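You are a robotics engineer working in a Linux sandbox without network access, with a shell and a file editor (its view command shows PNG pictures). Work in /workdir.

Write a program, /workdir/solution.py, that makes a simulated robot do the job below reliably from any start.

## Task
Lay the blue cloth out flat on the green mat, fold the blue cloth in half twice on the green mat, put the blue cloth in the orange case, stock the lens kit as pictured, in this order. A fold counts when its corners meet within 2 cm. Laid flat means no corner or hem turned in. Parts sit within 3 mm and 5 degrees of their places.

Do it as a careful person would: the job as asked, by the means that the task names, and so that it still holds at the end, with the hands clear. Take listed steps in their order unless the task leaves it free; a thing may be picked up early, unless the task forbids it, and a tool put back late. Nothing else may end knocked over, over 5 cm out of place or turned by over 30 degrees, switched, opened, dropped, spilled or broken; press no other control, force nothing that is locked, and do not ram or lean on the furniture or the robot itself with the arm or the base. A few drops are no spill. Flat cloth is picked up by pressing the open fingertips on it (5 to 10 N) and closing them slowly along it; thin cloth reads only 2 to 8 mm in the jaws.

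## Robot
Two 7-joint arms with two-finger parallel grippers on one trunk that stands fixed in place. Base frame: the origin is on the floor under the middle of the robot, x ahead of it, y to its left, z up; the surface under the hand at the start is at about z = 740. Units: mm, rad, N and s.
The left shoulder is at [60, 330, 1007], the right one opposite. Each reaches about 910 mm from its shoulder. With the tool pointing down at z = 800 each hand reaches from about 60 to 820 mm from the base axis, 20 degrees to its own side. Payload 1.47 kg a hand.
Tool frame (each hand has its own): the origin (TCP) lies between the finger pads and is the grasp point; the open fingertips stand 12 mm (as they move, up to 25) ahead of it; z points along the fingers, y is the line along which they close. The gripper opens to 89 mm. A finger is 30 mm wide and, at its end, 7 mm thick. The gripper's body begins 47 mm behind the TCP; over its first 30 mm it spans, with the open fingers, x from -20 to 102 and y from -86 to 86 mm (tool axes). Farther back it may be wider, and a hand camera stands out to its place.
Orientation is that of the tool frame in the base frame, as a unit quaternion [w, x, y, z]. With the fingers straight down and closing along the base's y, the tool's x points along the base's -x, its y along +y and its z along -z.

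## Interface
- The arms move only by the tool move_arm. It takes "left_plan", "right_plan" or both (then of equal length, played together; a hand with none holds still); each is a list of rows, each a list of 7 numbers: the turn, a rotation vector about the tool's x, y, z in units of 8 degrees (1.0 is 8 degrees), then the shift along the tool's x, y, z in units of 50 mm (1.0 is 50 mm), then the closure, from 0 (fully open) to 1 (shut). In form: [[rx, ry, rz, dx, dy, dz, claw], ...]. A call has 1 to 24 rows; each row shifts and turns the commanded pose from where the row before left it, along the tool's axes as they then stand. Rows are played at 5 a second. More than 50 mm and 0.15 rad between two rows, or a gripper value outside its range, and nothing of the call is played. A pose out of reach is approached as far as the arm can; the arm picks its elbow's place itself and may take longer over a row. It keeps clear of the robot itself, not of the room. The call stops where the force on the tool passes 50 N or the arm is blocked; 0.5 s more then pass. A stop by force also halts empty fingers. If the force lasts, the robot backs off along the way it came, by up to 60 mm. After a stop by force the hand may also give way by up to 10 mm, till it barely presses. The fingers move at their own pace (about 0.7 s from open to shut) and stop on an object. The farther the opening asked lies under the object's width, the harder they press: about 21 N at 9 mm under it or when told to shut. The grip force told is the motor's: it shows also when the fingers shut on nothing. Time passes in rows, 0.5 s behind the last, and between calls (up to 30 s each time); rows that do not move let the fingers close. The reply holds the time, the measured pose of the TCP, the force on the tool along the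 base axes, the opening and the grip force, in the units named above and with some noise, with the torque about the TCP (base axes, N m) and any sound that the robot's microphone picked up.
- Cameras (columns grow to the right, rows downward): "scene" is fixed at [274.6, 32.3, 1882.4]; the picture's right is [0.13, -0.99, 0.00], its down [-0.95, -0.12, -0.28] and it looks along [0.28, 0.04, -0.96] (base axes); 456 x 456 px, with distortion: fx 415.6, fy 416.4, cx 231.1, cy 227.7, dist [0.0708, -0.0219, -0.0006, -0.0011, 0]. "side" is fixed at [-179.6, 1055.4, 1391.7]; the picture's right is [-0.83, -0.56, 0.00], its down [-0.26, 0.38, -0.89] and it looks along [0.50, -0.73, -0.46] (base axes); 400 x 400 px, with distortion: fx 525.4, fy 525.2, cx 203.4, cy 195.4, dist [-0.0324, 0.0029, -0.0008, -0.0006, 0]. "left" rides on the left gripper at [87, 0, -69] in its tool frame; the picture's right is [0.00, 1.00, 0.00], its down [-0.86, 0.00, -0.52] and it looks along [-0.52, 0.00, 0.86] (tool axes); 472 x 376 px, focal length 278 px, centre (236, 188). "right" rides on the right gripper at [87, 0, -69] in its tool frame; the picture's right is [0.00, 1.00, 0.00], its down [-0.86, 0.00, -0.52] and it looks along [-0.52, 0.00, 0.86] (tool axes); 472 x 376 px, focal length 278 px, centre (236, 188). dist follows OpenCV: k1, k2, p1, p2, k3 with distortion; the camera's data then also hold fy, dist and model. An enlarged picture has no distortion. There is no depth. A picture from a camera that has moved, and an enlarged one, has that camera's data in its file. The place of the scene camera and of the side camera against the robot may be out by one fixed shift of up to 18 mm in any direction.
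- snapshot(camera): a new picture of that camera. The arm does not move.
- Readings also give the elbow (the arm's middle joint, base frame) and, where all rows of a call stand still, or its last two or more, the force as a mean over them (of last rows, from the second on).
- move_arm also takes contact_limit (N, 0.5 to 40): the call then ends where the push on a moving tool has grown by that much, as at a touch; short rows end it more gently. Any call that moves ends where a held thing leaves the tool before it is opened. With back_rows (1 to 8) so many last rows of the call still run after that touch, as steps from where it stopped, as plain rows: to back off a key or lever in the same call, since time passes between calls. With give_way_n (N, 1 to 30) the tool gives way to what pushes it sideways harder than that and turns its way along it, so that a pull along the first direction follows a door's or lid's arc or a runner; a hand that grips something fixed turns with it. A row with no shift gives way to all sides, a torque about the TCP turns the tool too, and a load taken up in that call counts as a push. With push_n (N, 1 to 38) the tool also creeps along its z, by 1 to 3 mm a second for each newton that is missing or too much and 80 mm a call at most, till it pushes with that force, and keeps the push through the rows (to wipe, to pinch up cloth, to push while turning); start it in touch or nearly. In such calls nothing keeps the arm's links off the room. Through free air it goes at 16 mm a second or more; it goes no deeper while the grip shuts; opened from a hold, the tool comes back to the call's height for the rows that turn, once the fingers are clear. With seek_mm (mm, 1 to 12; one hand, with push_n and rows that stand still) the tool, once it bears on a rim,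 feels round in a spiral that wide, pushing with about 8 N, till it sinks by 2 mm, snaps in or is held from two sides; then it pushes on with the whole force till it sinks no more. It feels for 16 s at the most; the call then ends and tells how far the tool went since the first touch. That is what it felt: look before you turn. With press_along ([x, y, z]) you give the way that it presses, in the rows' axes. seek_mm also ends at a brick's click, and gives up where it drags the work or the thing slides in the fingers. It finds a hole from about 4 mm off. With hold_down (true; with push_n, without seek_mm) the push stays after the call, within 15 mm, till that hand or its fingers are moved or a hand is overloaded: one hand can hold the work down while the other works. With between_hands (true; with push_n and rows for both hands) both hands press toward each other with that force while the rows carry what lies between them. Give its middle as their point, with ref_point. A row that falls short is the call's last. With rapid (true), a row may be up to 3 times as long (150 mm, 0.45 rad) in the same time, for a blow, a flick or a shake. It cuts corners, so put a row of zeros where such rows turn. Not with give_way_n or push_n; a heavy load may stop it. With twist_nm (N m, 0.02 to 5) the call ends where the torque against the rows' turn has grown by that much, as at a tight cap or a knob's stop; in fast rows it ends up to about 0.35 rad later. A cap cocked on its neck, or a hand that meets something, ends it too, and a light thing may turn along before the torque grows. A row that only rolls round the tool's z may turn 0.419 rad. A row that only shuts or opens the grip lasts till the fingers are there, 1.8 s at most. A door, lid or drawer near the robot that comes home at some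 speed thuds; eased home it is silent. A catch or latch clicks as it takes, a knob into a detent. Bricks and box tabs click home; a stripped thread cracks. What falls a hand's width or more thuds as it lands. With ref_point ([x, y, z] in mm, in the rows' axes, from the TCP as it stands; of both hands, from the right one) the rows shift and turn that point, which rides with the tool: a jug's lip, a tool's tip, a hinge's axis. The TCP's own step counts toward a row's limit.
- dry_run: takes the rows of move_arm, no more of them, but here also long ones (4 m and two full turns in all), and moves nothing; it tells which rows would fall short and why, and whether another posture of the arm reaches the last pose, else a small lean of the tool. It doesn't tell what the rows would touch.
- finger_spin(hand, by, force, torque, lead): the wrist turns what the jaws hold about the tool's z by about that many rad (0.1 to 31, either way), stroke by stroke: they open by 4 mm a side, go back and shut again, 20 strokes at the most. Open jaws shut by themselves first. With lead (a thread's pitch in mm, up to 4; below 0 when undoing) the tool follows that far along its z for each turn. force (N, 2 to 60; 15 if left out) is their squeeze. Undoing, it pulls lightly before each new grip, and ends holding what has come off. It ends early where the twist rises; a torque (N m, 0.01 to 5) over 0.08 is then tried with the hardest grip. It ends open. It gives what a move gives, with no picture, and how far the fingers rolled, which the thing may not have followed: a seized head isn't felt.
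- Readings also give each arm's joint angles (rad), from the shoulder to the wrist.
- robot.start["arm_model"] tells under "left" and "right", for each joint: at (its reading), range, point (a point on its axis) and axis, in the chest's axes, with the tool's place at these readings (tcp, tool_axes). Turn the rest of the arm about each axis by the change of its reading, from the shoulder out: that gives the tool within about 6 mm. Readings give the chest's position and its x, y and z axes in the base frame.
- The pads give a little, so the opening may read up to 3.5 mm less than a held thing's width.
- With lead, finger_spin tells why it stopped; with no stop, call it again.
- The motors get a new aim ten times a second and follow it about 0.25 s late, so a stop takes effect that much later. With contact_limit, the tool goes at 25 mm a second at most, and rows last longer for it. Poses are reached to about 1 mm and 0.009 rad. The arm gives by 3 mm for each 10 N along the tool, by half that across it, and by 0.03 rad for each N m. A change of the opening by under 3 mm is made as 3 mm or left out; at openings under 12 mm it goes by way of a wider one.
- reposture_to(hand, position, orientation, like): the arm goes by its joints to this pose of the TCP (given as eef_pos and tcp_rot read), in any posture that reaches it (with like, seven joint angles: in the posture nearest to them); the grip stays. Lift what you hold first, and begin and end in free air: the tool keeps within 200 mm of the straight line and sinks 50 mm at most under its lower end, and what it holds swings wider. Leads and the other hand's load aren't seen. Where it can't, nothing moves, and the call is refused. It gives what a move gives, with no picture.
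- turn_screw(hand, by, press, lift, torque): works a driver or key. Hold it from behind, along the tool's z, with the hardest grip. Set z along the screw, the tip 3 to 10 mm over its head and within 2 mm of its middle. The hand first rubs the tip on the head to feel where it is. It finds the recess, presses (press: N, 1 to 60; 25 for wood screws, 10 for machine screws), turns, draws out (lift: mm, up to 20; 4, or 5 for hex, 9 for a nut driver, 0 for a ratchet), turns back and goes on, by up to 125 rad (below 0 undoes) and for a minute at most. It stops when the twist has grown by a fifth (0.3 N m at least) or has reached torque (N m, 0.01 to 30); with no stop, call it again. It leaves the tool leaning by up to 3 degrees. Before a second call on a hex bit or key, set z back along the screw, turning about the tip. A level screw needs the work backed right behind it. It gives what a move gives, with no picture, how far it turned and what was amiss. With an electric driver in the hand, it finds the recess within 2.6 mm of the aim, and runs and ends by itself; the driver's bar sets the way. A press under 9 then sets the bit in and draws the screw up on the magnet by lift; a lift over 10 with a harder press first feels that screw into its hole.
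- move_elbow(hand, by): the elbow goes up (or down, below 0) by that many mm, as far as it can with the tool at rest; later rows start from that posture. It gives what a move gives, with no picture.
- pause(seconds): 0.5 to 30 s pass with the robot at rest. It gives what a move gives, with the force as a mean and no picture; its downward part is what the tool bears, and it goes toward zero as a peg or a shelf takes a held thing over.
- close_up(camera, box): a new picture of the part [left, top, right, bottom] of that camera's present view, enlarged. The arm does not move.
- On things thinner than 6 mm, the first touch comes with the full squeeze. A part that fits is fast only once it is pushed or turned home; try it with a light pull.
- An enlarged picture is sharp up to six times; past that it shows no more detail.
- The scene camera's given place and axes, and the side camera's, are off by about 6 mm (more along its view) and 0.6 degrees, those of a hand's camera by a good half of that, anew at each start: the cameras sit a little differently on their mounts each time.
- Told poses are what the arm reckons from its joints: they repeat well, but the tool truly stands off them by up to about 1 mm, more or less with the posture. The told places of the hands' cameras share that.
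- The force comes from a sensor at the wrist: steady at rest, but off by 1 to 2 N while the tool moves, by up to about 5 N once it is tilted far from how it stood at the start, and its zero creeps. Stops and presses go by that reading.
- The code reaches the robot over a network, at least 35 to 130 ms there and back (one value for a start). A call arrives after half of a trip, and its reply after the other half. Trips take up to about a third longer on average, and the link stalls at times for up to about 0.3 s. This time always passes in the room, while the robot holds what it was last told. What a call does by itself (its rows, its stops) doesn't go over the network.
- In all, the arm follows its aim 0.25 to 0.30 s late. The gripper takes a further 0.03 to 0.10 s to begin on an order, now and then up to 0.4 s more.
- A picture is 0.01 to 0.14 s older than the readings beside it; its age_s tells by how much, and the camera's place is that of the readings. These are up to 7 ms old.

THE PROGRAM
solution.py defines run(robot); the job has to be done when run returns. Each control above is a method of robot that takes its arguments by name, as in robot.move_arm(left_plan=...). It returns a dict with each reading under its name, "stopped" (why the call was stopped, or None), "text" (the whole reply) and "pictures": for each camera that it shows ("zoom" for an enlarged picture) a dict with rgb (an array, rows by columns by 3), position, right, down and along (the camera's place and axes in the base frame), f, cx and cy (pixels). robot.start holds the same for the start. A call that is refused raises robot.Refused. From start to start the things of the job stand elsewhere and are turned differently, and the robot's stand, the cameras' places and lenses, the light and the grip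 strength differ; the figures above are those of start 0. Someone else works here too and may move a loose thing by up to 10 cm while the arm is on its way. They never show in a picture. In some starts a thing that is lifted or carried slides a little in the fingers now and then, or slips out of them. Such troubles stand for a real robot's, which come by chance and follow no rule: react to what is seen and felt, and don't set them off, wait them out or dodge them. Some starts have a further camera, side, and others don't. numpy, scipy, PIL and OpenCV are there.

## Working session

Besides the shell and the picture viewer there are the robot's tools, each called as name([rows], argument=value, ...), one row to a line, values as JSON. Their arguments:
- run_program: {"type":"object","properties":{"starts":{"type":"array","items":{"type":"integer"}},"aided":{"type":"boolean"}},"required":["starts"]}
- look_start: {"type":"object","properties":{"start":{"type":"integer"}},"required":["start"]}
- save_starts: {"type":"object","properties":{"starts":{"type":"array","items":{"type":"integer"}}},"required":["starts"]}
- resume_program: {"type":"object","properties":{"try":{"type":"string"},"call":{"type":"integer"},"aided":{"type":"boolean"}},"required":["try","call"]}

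Start 0 reads:
time: 0.0
left_eef_pos: [425.8, 180.9, 1074.6]
left_tcp_rot: [0.0, 0.0, 1.0, 0.0]
left_contact_force: [0.0, 0.0, 0.0]
left_torque: [0.0, 0.0, 0.0]
left_width: 88.7
left_grasp_force: 0.1
left_joint angles: [0.679, -0.295, -0.248, 2.025, -0.072, 1.403, -2.69]
left_elbow: [40.0, 362.9, 1301.9]
right_eef_pos: [570.1, -337.1, 997.8]
right_tcp_rot: [0.002, 0.0, 1.0, -0.001]
right_contact_force: [0.0, 0.0, 0.0]
right_torque: [0.0, 0.0, 0.0]
right_width: 88.7
right_grasp_force: 0.0
right_joint angles: [1.908, -0.719, -1.532, 1.768, -0.73, 1.447, -2.644]
right_elbow: [173.0, -493.0, 1228.9]
chest position: [-0.1, -0.1, 1007.2]
chest axes: [[1.0, 0.0, 0.0], [0.0, 1.0, 0.0], [0.0, 0.0, 1.0]]
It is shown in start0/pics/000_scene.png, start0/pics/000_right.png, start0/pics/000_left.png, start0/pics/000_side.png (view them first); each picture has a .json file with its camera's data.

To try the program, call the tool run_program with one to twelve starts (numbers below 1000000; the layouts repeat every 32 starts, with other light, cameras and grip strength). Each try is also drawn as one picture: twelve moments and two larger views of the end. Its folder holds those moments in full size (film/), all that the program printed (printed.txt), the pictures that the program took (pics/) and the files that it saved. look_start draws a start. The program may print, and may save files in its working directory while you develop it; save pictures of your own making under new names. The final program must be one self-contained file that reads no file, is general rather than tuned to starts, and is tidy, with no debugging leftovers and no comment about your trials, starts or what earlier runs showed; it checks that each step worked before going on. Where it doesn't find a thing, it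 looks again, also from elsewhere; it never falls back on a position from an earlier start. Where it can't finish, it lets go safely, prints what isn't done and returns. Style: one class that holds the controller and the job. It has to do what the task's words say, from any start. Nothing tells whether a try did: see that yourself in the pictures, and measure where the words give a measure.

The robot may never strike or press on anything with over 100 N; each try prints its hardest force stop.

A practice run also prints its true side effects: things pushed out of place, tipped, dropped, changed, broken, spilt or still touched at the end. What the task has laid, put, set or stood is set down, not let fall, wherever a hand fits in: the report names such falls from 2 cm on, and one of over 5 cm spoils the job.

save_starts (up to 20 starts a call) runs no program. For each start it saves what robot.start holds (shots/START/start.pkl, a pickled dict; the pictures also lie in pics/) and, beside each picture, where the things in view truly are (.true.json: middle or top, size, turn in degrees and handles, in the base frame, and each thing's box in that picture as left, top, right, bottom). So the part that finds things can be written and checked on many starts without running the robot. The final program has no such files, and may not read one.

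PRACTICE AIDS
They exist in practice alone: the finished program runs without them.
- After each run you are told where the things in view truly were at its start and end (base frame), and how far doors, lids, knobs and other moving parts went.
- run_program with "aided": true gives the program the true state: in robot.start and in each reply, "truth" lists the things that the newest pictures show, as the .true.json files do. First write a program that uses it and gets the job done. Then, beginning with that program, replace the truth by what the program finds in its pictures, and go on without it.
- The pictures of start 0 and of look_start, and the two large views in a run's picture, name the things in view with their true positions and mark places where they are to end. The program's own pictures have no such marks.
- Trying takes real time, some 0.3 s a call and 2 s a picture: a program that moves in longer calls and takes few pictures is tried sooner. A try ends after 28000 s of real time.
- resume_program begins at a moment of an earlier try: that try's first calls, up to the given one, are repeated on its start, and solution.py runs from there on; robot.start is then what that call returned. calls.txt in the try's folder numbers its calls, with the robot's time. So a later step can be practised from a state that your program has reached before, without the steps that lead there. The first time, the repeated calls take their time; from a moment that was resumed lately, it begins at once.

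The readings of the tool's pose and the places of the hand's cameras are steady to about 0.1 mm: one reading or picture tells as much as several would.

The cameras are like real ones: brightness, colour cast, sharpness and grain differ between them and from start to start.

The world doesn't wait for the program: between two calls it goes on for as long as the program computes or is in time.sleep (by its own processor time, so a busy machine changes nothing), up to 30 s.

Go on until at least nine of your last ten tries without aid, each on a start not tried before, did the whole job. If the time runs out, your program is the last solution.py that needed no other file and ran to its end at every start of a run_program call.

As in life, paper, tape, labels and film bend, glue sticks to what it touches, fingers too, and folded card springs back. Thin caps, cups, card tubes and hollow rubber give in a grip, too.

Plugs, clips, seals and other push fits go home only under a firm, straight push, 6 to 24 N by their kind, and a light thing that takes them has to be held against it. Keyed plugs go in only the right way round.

```bash
cd /workdir; ls -laR . | head -60; cat start0/pics/*.json; nproc; free -g; python3 -V; pip list 2>/dev/null
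```

```text
.:
total 16
drwxr-xr-x  4 agent agent 4096 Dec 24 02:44 .
drwxr-xr-x 22 root  root  4096 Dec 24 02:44 ..
drwxr-xr-x  2 agent agent 4096 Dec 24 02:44 pics
drwxr-xr-x  3 agent agent 4096 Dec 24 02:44 start0

./pics:
total 8
drwxr-xr-x 2 agent agent 4096 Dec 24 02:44 .
drwxr-xr-x 4 agent agent 4096 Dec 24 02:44 ..

./start0:
total 12
drwxr-xr-x 3 agent agent 4096 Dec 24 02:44 .
drwxr-xr-x 4 agent agent 4096 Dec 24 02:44 ..
drwxr-xr-x 2 agent agent 4096 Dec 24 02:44 pics

./start0/pics:
total 984
drwxr-xr-x 2 agent agent   4096 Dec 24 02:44 .
drwxr-xr-x 3 agent agent   4096 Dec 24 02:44 ..
-rw-r--r-- 1 agent agent    192 Jan  1  1970 000_left.json
-rw-r--r-- 1 agent agent 205902 Jan  1  1970 000_left.png
-rw-r--r-- 1 agent agent    194 Jan  1  1970 000_right.json
-rw-r--r-- 1 agent agent 245291 Jan  1  1970 000_right.png
-rw-r--r-- 1 agent agent    273 Jan  1  1970 000_scene.json
-rw-r--r-- 1 agent agent 281434 Jan  1  1970 000_scene.png
-rw-r--r-- 1 agent agent    279 Jan  1  1970 000_side.json
-rw-r--r-- 1 agent agent 242229 Jan  1  1970 000_side.png
{"position": [339.6, 182.0, 1144.9], "right": [0.0006, 1.0, -0.002], "down": [0.8556, 0.0006, 0.5177], "along": [0.5177, -0.002, -0.8556], "f": 278.5, "cx": 236.0, "cy": 188.0, "age_s": 0.107}{"position": [483.1, -337.2, 1066.6], "right": [-0.001, 1.0, -0.0036], "down": [0.8542, 0.0027, 0.5199], "along": [0.5199, -0.0026, -0.8542], "f": 278.5, "cx": 236.0, "cy": 188.0, "age_s": 0.09}{"position": [274.6, 32.3, 1882.4], "right": [0.1275, -0.9918, 0.0], "down": [-0.9524, -0.1224, -0.2793], "along": [0.2771, 0.0356, -0.9602], "f": 415.6, "cx": 231.1, "cy": 227.7, "fy": 416.4, "dist": [0.0708, -0.0219, -0.0006, -0.0011, 0], "model": "radial", "age_s": 0.1}{"position": [-179.6, 1055.4, 1391.7], "right": [-0.8252, -0.5649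, 0.0], "down": [-0.2625, 0.3834, -0.8855], "along": [0.5002, -0.7307, -0.4646], "f": 525.4, "cx": 203.4, "cy": 195.4, "fy": 525.2, "dist": [-0.0324, 0.0029, -0.0008, -0.0006, 0], "model": "radial", "age_s": 0.108}2
               total        used        free      shared  buff/cache   available
Mem:               3           0           3           0           0           3
Swap:              0           0           0
Python 3.13.15
```

View /workdir/start0/pics/000_scene.png

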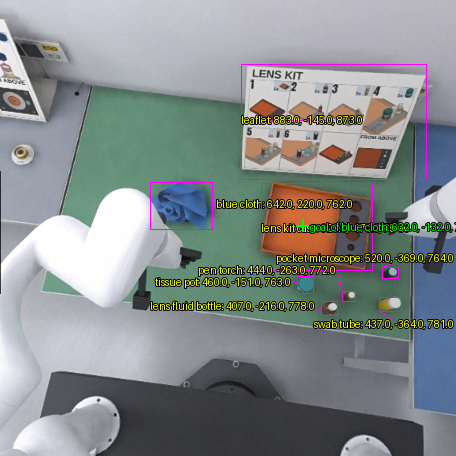

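View /workdir/start0/pics/000_right.png

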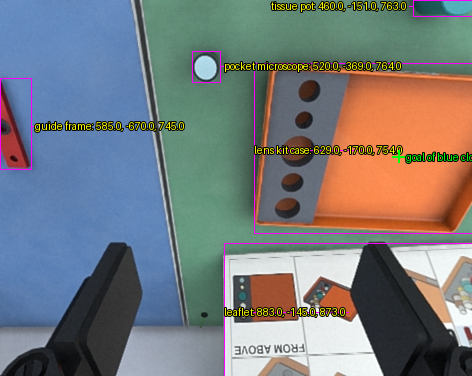

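View /workdir/start0/pics/000_left.png

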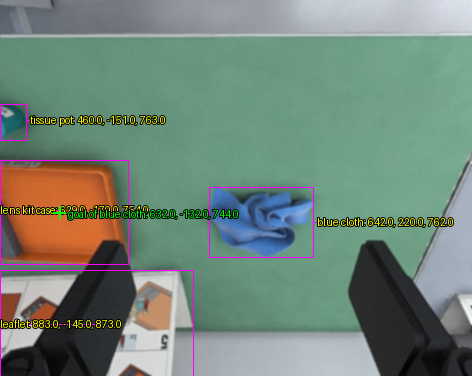

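View /workdir/start0/pics/000_side.png

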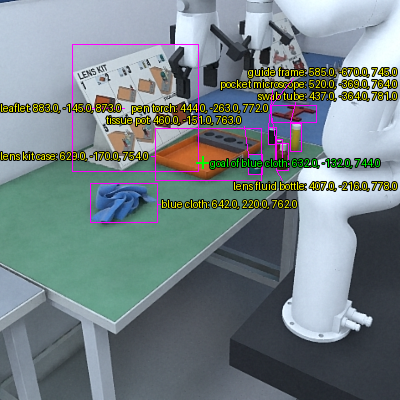

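save_starts(starts=[0,1,2,3,4,5,6,7,8,9,10,11,12,13,14,15,16,17,18,19])

```text
shots/0: start.pkl, pics/000_scene.true.json, pics/000_right.true.json, pics/000_left.true.json, pics/000_side.true.json
shots/1: start.pkl, pics/000_scene.true.json, pics/000_right.true.json, pics/000_left.true.json, pics/000_side.true.json
shots/2: start.pkl, pics/000_scene.true.json, pics/000_right.true.json, pics/000_left.true.json, pics/000_side.true.json
shots/3: start.pkl, pics/000_scene.true.json, pics/000_right.true.json, pics/000_left.true.json, pics/000_side.true.json
shots/4: start.pkl, pics/000_scene.true.json, pics/000_right.true.json, pics/000_left.true.json, pics/000_side.true.json
shots/5: start.pkl, pics/000_scene.true.json, pics/000_right.true.json, pics/000_left.true.json, pics/000_side.true.json
shots/6: start.pkl, pics/000_scene.true.json, pics/000_right.true.json, pics/000_left.true.json, pics/000_side.true.json
shots/7: start.pkl, pics/000_scene.true.json, pics/000_right.true.json, pics/000_left.true.json, pics/000_side.true.json
shots/8: start.pkl, pics/000_scene.true.json, pics/000_right.true.json, pics/000_left.true.json, pics/000_side.true.json
shots/9: start.pkl, pics/000_scene.true.json, pics/000_right.true.json, pics/000_left.true.json, pics/000_side.true.json
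shots/10: start.pkl, pics/000_scene.true.json, pics/000_right.true.json, pics/000_left.true.json, pics/000_side.true.json
shots/11: start.pkl, pics/000_scene.true.json, pics/000_right.true.json, pics/000_left.true.json, pics/000_side.true.json
shots/12: start.pkl, pics/000_scene.true.json, pics/000_right.true.json, pics/000_left.true.json, pics/000_side.true.json
shots/13: start.pkl, pics/000_scene.true.json, pics/000_right.true.json, pics/000_left.true.json, pics/000_side.true.json
shots/14: start.pkl, pics/000_scene.true.json, pics/000_right.true.json, pics/000_left.true.json, pics/000_side.true.json
shots/15: start.pkl, pics/000_scene.true.json, pics/000_right.true.json, pics/000_left.true.json, pics/000_side.true.json
shots/16: start.pkl, pics/000_scene.true.json, pics/000_right.true.json, pics/000_left.true.json, pics/000_side.true.json
shots/17: start.pkl, pics/000_scene.true.json, pics/000_right.true.json, pics/000_left.true.json, pics/000_side.true.json
shots/18: start.pkl, pics/000_scene.true.json, pics/000_right.true.json, pics/000_left.true.json, pics/000_side.true.json
shots/19: start.pkl, pics/000_scene.true.json, pics/000_right.true.json, pics/000_left.true.json, pics/000_side.true.json
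```

```bash
cd /workdir; python3 -c "
import numpy, scipy, PIL, cv2
print(numpy.__version__, scipy.__version__, PIL.__version__, cv2.__version__)
"; python3 -c "import matplotlib; print(matplotlib.__version__)"; python3 -c "import sklearn"; python3 -c "import torch"; python3 -c "import skimage"; python3 -c "import mujoco"; which gcc g++ cc; df -h /workdir
```

```text
2.3.5 1.16.1 12.3.0 4.12.0
Filesystem      Size  Used Avail Use% Mounted on
/dev/vda        252G  1.4G   80G   2% /Traceback (most recent call last):
  File "<string>", line 1, in <module>
    import matplotlib; print(matplotlib.__version__)
    ^^^^^^^^^^^^^^^^^
ModuleNotFoundError: No module named 'matplotlib'
Traceback (most recent call last):
  File "<string>", line 1, in <module>
    import sklearn
ModuleNotFoundError: No module named 'sklearn'
Traceback (most recent call last):
  File "<string>", line 1, in <module>
    import torch
ModuleNotFoundError: No module named 'torch'
Traceback (most recent call last):
  File "<string>", line 1, in <module>
    import skimage
ModuleNotFoundError: No module named 'skimage'
which: no gcc in (/usr/local/sbin:/usr/local/bin:/usr/sbin:/usr/bin:/sbin:/bin)
which: no g++ in (/usr/local/sbin:/usr/local/bin:/usr/sbin:/usr/bin:/sbin:/bin)
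which: no cc in (/usr/local/sbin:/usr/local/bin:/usr/sbin:/usr/bin:/sbin:/bin)
```

save_starts(starts=[20,21,22,23,24,25,26,27,28,29,30,31,32,33,34,35])

```text
shots/20: start.pkl, pics/000_scene.true.json, pics/000_right.true.json, pics/000_left.true.json, pics/000_side.true.json
shots/21: start.pkl, pics/000_scene.true.json, pics/000_right.true.json, pics/000_left.true.json, pics/000_side.true.json
shots/22: start.pkl, pics/000_scene.true.json, pics/000_right.true.json, pics/000_left.true.json, pics/000_side.true.json
shots/23: start.pkl, pics/000_scene.true.json, pics/000_right.true.json, pics/000_left.true.json, pics/000_side.true.json
shots/24: start.pkl, pics/000_scene.true.json, pics/000_right.true.json, pics/000_left.true.json, pics/000_side.true.json
shots/25: start.pkl, pics/000_scene.true.json, pics/000_right.true.json, pics/000_left.true.json, pics/000_side.true.json
shots/26: start.pkl, pics/000_scene.true.json, pics/000_right.true.json, pics/000_left.true.json, pics/000_side.true.json
shots/27: start.pkl, pics/000_scene.true.json, pics/000_right.true.json, pics/000_left.true.json, pics/000_side.true.json
shots/28: start.pkl, pics/000_scene.true.json, pics/000_right.true.json, pics/000_left.true.json, pics/000_side.true.json
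shots/29: start.pkl, pics/000_scene.true.json, pics/000_right.true.json, pics/000_left.true.json, pics/000_side.true.json
shots/30: start.pkl, pics/000_scene.true.json, pics/000_right.true.json, pics/000_left.true.json, pics/000_side.true.json
shots/31: start.pkl, pics/000_scene.true.json, pics/000_right.true.json, pics/000_left.true.json, pics/000_side.true.json
shots/32: start.pkl, pics/000_scene.true.json, pics/000_right.true.json, pics/000_left.true.json, pics/000_side.true.json
shots/33: start.pkl, pics/000_scene.true.json, pics/000_right.true.json, pics/000_left.true.json, pics/000_side.true.json
shots/34: start.pkl, pics/000_scene.true.json, pics/000_right.true.json, pics/000_left.true.json, pics/000_side.true.json
shots/35: start.pkl, pics/000_scene.true.json, pics/000_right.true.json, pics/000_left.true.json, pics/000_side.true.json
```

```bash
cd /workdir; ls -R shots/0; cat shots/0/pics/000_scene.true.json; echo; python3 -c "
import pickle
s=pickle.load(open('shots/0/start.pkl','rb'))
for k,v in s.items():
    if k=='pictures':
        for c,p in v.items(): print(c,{a:(b.shape if a=='rgb' else b) for a,b in p.items()})
    else: print(k,repr(v))
"
```

```text
shots/0:
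pics
start.pkl

shots/0/pics:
000_left.json
000_left.png
000_left.true.json
000_right.json
000_right.png
000_right.true.json
000_scene.json
000_scene.png
000_scene.true.json
000_side.json
000_side.png
000_side.true.json
{"time_s": 0.0, "things": [{"name": "blue cloth", "centre": [642.0, 220.0, 762.0], "corners": [[580.0, 141.0, 741.0], [690.0, 157.0, 757.0], [654.0, 307.0, 742.0], [602.0, 305.0, 750.0]], "top_z": 797.0, "own_corners": [[654.0, 307.0, 742.0], [592.0, 231.0, 741.0], [580.0, 141.0, 741.0], [684.0, 220.0, 741.0]], "lies_open": 0.19, "box": [150, 182, 212, 229]}, {"name": "green mat", "top": [675.0, 55.0, 740.0], "size": [960.0, 620.0], "yaw": 90.0}, {"name": "orange case", "top": [632.0, -132.0, 744.0], "size": [196.0, 192.0], "yaw": 87.0}, {"name": "lens kit case", "centre": [629.0, -170.0, 754.0], "size": [280.0, 200.0, 28.0], "yaw": -93.0, "tilt": 0, "foot_top_z": [740.0, 768.0], "box": [261, 183, 372, 270]}, {"name": "lens fluid bottle", "centre": [407.0, -216.0, 778.0], "size": [32.0, 32.0, 76.0], "yaw": -12.0, "tilt": 0, "foot_top_z": [740.0, 816.0], "box": [321, 301, 337, 315]}, {"name": "swab tube", "centre": [437.0, -364.0, 781.0], "size": [27.0, 27.0, 82.0], "yaw": 64.0, "tilt": 0, "foot_top_z": [740.0, 822.0], "box": [379, 297, 401, 311]}, {"name": "tissue pot", "centre": [460.0, -151.0, 763.0], "size": [39.0, 39.0, 46.0], "yaw": -72.0, "tilt": 0, "foot_top_z": [740.0, 786.0], "box": [297, 276, 313, 293]}, {"name": "pen torch", "centre": [444.0, -263.0, 772.0], "size": [19.0, 19.0, 64.0], "yaw": -169.0, "tilt": 0, "foot_top_z": [740.0, 804.0], "box": [342, 291, 355, 301]}, {"name": "pocket microscope", "centre": [520.0, -369.0, 764.0], "size": [25.0, 25.0, 48.0], "yaw": -96.0, "tilt": 0, "foot_top_z": [740.0, 788.0], "box": [382, 267, 398, 278]},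 {"name": "leaflet", "centre": [883.0, -145.0, 873.0], "size": [420.0, 193.0, 265.0], "yaw": -87.0, "tilt": 0, "foot_top_z": [740.0, 1005.0], "box": [241, 64, 426, 179]}, {"name": "guide frame", "centre": [585.0, -670.0, 745.0], "size": [134.0, 110.0, 10.0], "yaw": -94.0, "tilt": 0, "foot_top_z": [740.0, 750.0]}]}
stopped None
text 'time: 0.0\nleft_eef_pos: [425.8, 180.9, 1074.6]\nleft_tcp_rot: [0.0, 0.0, 1.0, 0.0]\nleft_contact_force: [0.0, 0.0, 0.0]\nleft_torque: [0.0, 0.0, 0.0]\nleft_width: 88.7\nleft_grasp_force: 0.1\nleft_joint angles: [0.679, -0.295, -0.248, 2.025, -0.072, 1.403, -2.69]\nleft_elbow: [40.0, 362.9, 1301.9]\nright_eef_pos: [570.1, -337.1, 997.8]\nright_tcp_rot: [0.002, 0.0, 1.0, -0.001]\nright_contact_force: [0.0, 0.0, 0.0]\nright_torque: [0.0, 0.0, 0.0]\nright_width: 88.7\nright_grasp_force: 0.0\nright_joint angles: [1.908, -0.719, -1.532, 1.768, -0.73, 1.447, -2.644]\nright_elbow: [173.0, -493.0, 1228.9]\nchest position: [-0.1, -0.1, 1007.2]\nchest axes: [[1.0, 0.0, 0.0], [0.0, 1.0, 0.0], [0.0, 0.0, 1.0]]'
time 0.0
left_eef_pos [425.8, 180.9, 1074.6]
left_tcp_rot [0.0, 0.0, 1.0, 0.0]
left_contact_force [0.0, 0.0, 0.0]
left_torque [0.0, 0.0, 0.0]
left_width 88.7
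left_grasp_force 0.1
left_joint angles [0.679, -0.295, -0.248, 2.025, -0.072, 1.403, -2.69]
left_elbow [40.0, 362.9, 1301.9]
right_eef_pos [570.1, -337.1, 997.8]
right_tcp_rot [0.002, 0.0, 1.0, -0.001]
right_contact_force [0.0, 0.0, 0.0]
right_torque [0.0, 0.0, 0.0]
right_width 88.7
right_grasp_force 0.0
right_joint angles [1.908, -0.719, -1.532, 1.768, -0.73, 1.447, -2.644]
right_elbow [173.0, -493.0, 1228.9]
chest position [-0.1, -0.1, 1007.2]
chest axes [[1.0, 0.0, 0.0], [0.0, 1.0, 0.0], [0.0, 0.0, 1.0]]
scene {'position': array([ 274.6,   32.3, 1882.4]), 'right': array([ 0.1275, -0.9918,  0.    ]), 'down': array([-0.9524, -0.1224, -0.2793]), 'along': array([ 0.2771,  0.0356, -0.9602]), 'f': 415.6, 'cx': 231.1, 'cy': 227.7, 'fy': 416.4, 'dist': array([ 0.0708, -0.0219, -0.0006, -0.0011,  0.    ]), 'model': 'radial', 'age_s': 0.1, 'rgb': (456, 456, 3)}
right {'position': array([ 483.1, -337.2, 1066.6]), 'right': array([-0.001 ,  1.    , -0.0036]), 'down': array([0.8542, 0.0027, 0.5199]), 'along': array([ 0.5199, -0.0026, -0.8542]), 'f': 278.5, 'cx': 236.0, 'cy': 188.0, 'age_s': 0.09, 'rgb': (376, 472, 3)}
left {'position': array([ 339.6,  182. , 1144.9]), 'right': array([ 6.e-04,  1.e+00, -2.e-03]), 'down': array([8.556e-01, 6.000e-04, 5.177e-01]), 'along': array([ 0.5177, -0.002 , -0.8556]), 'f': 278.5, 'cx': 236.0, 'cy': 188.0, 'age_s': 0.107, 'rgb': (376, 472, 3)}
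side {'position': array([-179.6, 1055.4, 1391.7]), 'right': array([-0.8252, -0.5649,  0.    ]), 'down': array([-0.2625,  0.3834, -0.8855]), 'along': array([ 0.5002, -0.7307, -0.4646]), 'f': 525.4, 'cx': 203.4, 'cy': 195.4, 'fy': 525.2, 'dist': array([-0.0324,  0.0029, -0.0008, -0.0006,  0.    ]), 'model': 'radial', 'age_s': 0.108, 'rgb': (400, 400, 3)}
arm_model {'left': {'at': [0.67823, -0.29444, -0.24714, 2.02423, -0.07208, 1.40324, -2.68885], 'range': [[-3.05433, 3.05433], [-2.02458, 2.05949], [-3.05433, 3.05433], [-0.05236, 3.15905], [-3.05433, 3.05433], [-1.65806, 3.10669], [-3.05433, 3.05433]], 'point': [[60.0, 330.0, 0.0], [60.0, 330.0, 0.0], [-6.2, 383.4, 280.4], [39.8, 362.8, 295.2], [357.4, 214.3, 314.4], [357.4, 214.3, 314.4], [425.7, 181.0, 217.5]], 'axis': [[0.0, 0.0, -1.0], [0.6275, 0.7786, 0.0], [0.226, -0.1821, -0.9569], [0.4261, 0.9019, -0.071], [-0.8865, 0.4319, 0.1662], [0.438, 0.899, 0.0], [-0.0004, 0.0002, 1.0]], 'slides': [False, False, False, False, False, False, False], 'tcp': [425.8, 180.9, 67.7], 'tool_axes': [[-1.0, 0.0006, -0.0004], [0.0006, 1.0, -0.0002], [0.0004, -0.0002, -1.0]]}, 'right': {'at': [1.90834, -0.7196, -1.53188, 1.76767, -0.72867, 1.44653, -2.64487], 'range': [[-3.05433, 3.05433], [-2.02458, 2.05949], [-3.05433, 3.05433], [-0.05236, 3.15905], [-3.05433, 3.05433], [-1.65806, 3.10669], [-3.05433, 3.05433]], 'point': [[60.0, -330.0, 0.0], [60.0, -330.0, 0.0], [123.9, -512.2, 220.3], [172.9, -493.4, 221.7], [502.5, -373.2, 237.5], [502.5, -373.2, 237.5], [569.6, -337.1, 140.6]], 'axis': [[0.0, 0.0, 1.0], [-0.9436, -0.3311, 0.0], [0.2182, -0.622, 0.752], [-0.2856, 0.6962, 0.6586], [0.8725, 0.4732, -0.1219], [-0.4771, 0.8788, -0.0031], [0.0032, -0.0017, -1.0]], 'slides': [False, False, False, False, False, False, False], 'tcp': [570.1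, -337.3, -9.2], 'tool_axes': [[-1.0, -0.0006, -0.0032], [-0.0006, 1.0, -0.0017], [0.0032, -0.0017, -1.0]]}}
```

```bash
cd /workdir; mkdir -p tools view; cat > tools/mont.py <<'E'
import sys, numpy as np, cv2
def montage(ims, cols, labels=None, size=None):
    out=[]
    h=max(i.shape[0] for i in ims); w=max(i.shape[1] for i in ims)
    if size: w,h=size
    for k,i in enumerate(ims):
        if i.ndim==2: i=cv2.cvtColor(i,cv2.COLOR_GRAY2BGR)
        if size:
            s=min(w/i.shape[1],h/i.shape[0]); i=cv2.resize(i,None,fx=s,fy=s,interpolation=cv2.INTER_AREA if s<1 else cv2.INTER_CUBIC)
        c=np.zeros((h,w,3),np.uint8); c[:min(h,i.shape[0]),:min(w,i.shape[1])]=i[:h,:w]
        if labels: cv2.putText(c,str(labels[k]),(4,16),cv2.FONT_HERSHEY_SIMPLEX,0.5,(0,0,0),3); cv2.putText(c,str(labels[k]),(4,16),cv2.FONT_HERSHEY_SIMPLEX,0.5,(0,255,255),1)
        out.append(c)
    while len(out)%cols: out.append(np.zeros((h,w,3),np.uint8))
    return np.vstack([np.hstack(out[r:r+cols]) for r in range(0,len(out),cols)])
if __name__=='__main__':
    o=sys.argv[1]; cols=int(sys.argv[2]); w=int(sys.argv[3]); fs=sys.argv[4:]
    ims=[cv2.imread(f) for f in fs]
    h=int(w*ims[0].shape[0]/ims[0].shape[1])
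    cv2.imwrite(o,montage(ims,cols,[f.split('/')[-1][:-4] for f in fs],(w,h)))
E
python3 - <<'E'
import sys; sys.path.insert(0,'tools')
from mont import *
import pickle, json
for b in range(3):
    ims=[];L=[]
    for s in range(b*12,b*12+12):
        st=pickle.load(open(f'shots/{s}/start.pkl','rb'))
        ims.append(st['pictures']['scene']['rgb'][:,:,::-1].copy()); L.append(s)
    cv2.imwrite(f'view/sc{b}.png',montage(ims,4,L))
for s in range(36):
    T={}
    for c in ['scene','left','right','side']:
        for t in json.load(open(f'shots/{s}/pics/000_{c}.true.json'))['things']: T[t['name']]=t
    st=pickle.load(open(f'shots/{s}/start.pkl','rb'))
    print(s,list(st['pictures']),st['left_eef_pos'],st['right_eef_pos'], st['pictures']['scene']['rgb'].shape)
    for n,t in T.items():
        print('    ',n,t.get('centre',t.get('top')),t.get('size'),t.get('yaw'),t.get('lies_open',''))
    if s>3: break
E
```

```text
0 ['scene', 'right', 'left', 'side'] [425.8, 180.9, 1074.6] [570.1, -337.1, 997.8] (456, 456, 3)
     blue cloth [642.0, 220.0, 762.0] None None 0.19
     green mat [675.0, 55.0, 740.0] [960.0, 620.0] 90.0 
     orange case [632.0, -132.0, 744.0] [196.0, 192.0] 87.0 
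     lens kit case [629.0, -170.0, 754.0] [280.0, 200.0, 28.0] -93.0 
     lens fluid bottle [407.0, -216.0, 778.0] [32.0, 32.0, 76.0] -12.0 
     swab tube [437.0, -364.0, 781.0] [27.0, 27.0, 82.0] 64.0 
     tissue pot [460.0, -151.0, 763.0] [39.0, 39.0, 46.0] -72.0 
     pen torch [444.0, -263.0, 772.0] [19.0, 19.0, 64.0] -169.0 
     pocket microscope [520.0, -369.0, 764.0] [25.0, 25.0, 48.0] -96.0 
     leaflet [883.0, -145.0, 873.0] [420.0, 193.0, 265.0] -87.0 
     guide frame [585.0, -670.0, 745.0] [134.0, 110.0, 10.0] -94.0 
1 ['scene', 'right', 'left', 'side'] [372.2, 120.8, 1077.8] [404.8, -224.8, 1050.1] (456, 456, 3)
     blue cloth [667.0, 159.0, 758.0] None None 0.23
     green mat [725.0, 55.0, 740.0] [960.0, 620.0] 90.0 
     orange case [689.0, -176.0, 744.0] [196.0, 192.0] 11.0 
     lens kit case [652.0, -183.0, 754.0] [280.0, 200.0, 28.0] -169.0 
     lens fluid bottle [456.0, -77.0, 778.0] [32.0, 32.0, 76.0] 133.0 
     swab tube [435.0, -222.0, 781.0] [27.0, 27.0, 82.0] -139.0 
     tissue pot [466.0, -377.0, 763.0] [39.0, 39.0, 46.0] -12.0 
     pen torch [570.0, -372.0, 772.0] [19.0, 19.0, 64.0] -39.0 
     pocket microscope [450.0, -284.0, 764.0] [25.0, 25.0, 48.0] 52.0 
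2 ['scene', 'right', 'left', 'side'] [489.1, 214.6, 999.8] [413.3, -208.1, 1018.8] (456, 456, 3)
     blue cloth [650.0, 222.0, 756.0] None None 0.26
     green mat [725.0, 55.0, 740.0] [960.0, 620.0] 90.0 
     orange case [708.0, -130.0, 744.0] [196.0, 192.0] 85.0 
     lens kit case [705.0, -169.0, 754.0] [280.0, 200.0, 28.0] -95.0 
     lens fluid bottle [546.0, -146.0, 778.0] [32.0, 32.0, 76.0] -130.0 
     swab tube [529.0, -282.0, 781.0] [27.0, 27.0, 82.0] -174.0 
     tissue pot [451.0, -170.0, 763.0] [39.0, 39.0, 46.0] -98.0 
     pen torch [557.0, 79.0, 772.0] [19.0, 19.0, 64.0] 45.0 
     pocket microscope [477.0, 42.0, 764.0] [25.0, 25.0, 48.0] -80.0 
3 ['scene', 'right', 'left', 'side'] [435.9, 157.0, 1005.4] [602.2, -254.6, 988.9] (456, 456, 3)
     blue cloth [603.0, 183.0, 760.0] None None 0.28
     green mat [675.0, 5.0, 740.0] [960.0, 620.0] 90.0 
     orange case [629.0, -233.0, 744.0] [196.0, 192.0] -76.0 
     lens kit case [620.0, -196.0, 754.0] [280.0, 200.0, 28.0] 104.0 
     lens fluid bottle [422.0, -195.0, 778.0] [32.0, 32.0, 76.0] -108.0 
     swab tube [456.0, -56.0, 781.0] [27.0, 27.0, 82.0] 177.0 
     tissue pot [485.0, -434.0, 763.0] [39.0, 39.0, 46.0] 15.0 
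     pen torch [434.0, -254.0, 772.0] [19.0, 19.0, 64.0] -166.0 
     pocket microscope [389.0, -382.0, 764.0] [25.0, 25.0, 48.0] 64.0 
     leaflet [871.0, -247.0, 873.0] [420.0, 193.0, 265.0] -88.0 
4 ['scene', 'right', 'left', 'side'] [449.3, 111.7, 994.0] [394.8, -241.7, 1083.6] (456, 456, 3)
     blue cloth [691.0, 106.0, 760.0] None None 0.22
     green mat [725.0, 5.0, 740.0] [960.0, 620.0] 90.0 
     orange case [677.0, -203.0, 744.0] [196.0, 192.0] 83.0 
     lens kit case [673.0, -241.0, 754.0] [280.0, 200.0, 28.0] -97.0 
     lens fluid bottle [636.0, -12.0, 778.0] [32.0, 32.0, 76.0] -131.0 
     swab tube [482.0, -136.0, 781.0] [27.0, 27.0, 82.0] 146.0 
     tissue pot [485.0, -227.0, 763.0] [39.0, 39.0, 46.0] -95.0 
     pen torch [436.0, -50.0, 772.0] [19.0, 19.0, 64.0] -126.0 
     pocket microscope [591.0, -435.0, 764.0] [25.0, 25.0, 48.0] -172.0 
```

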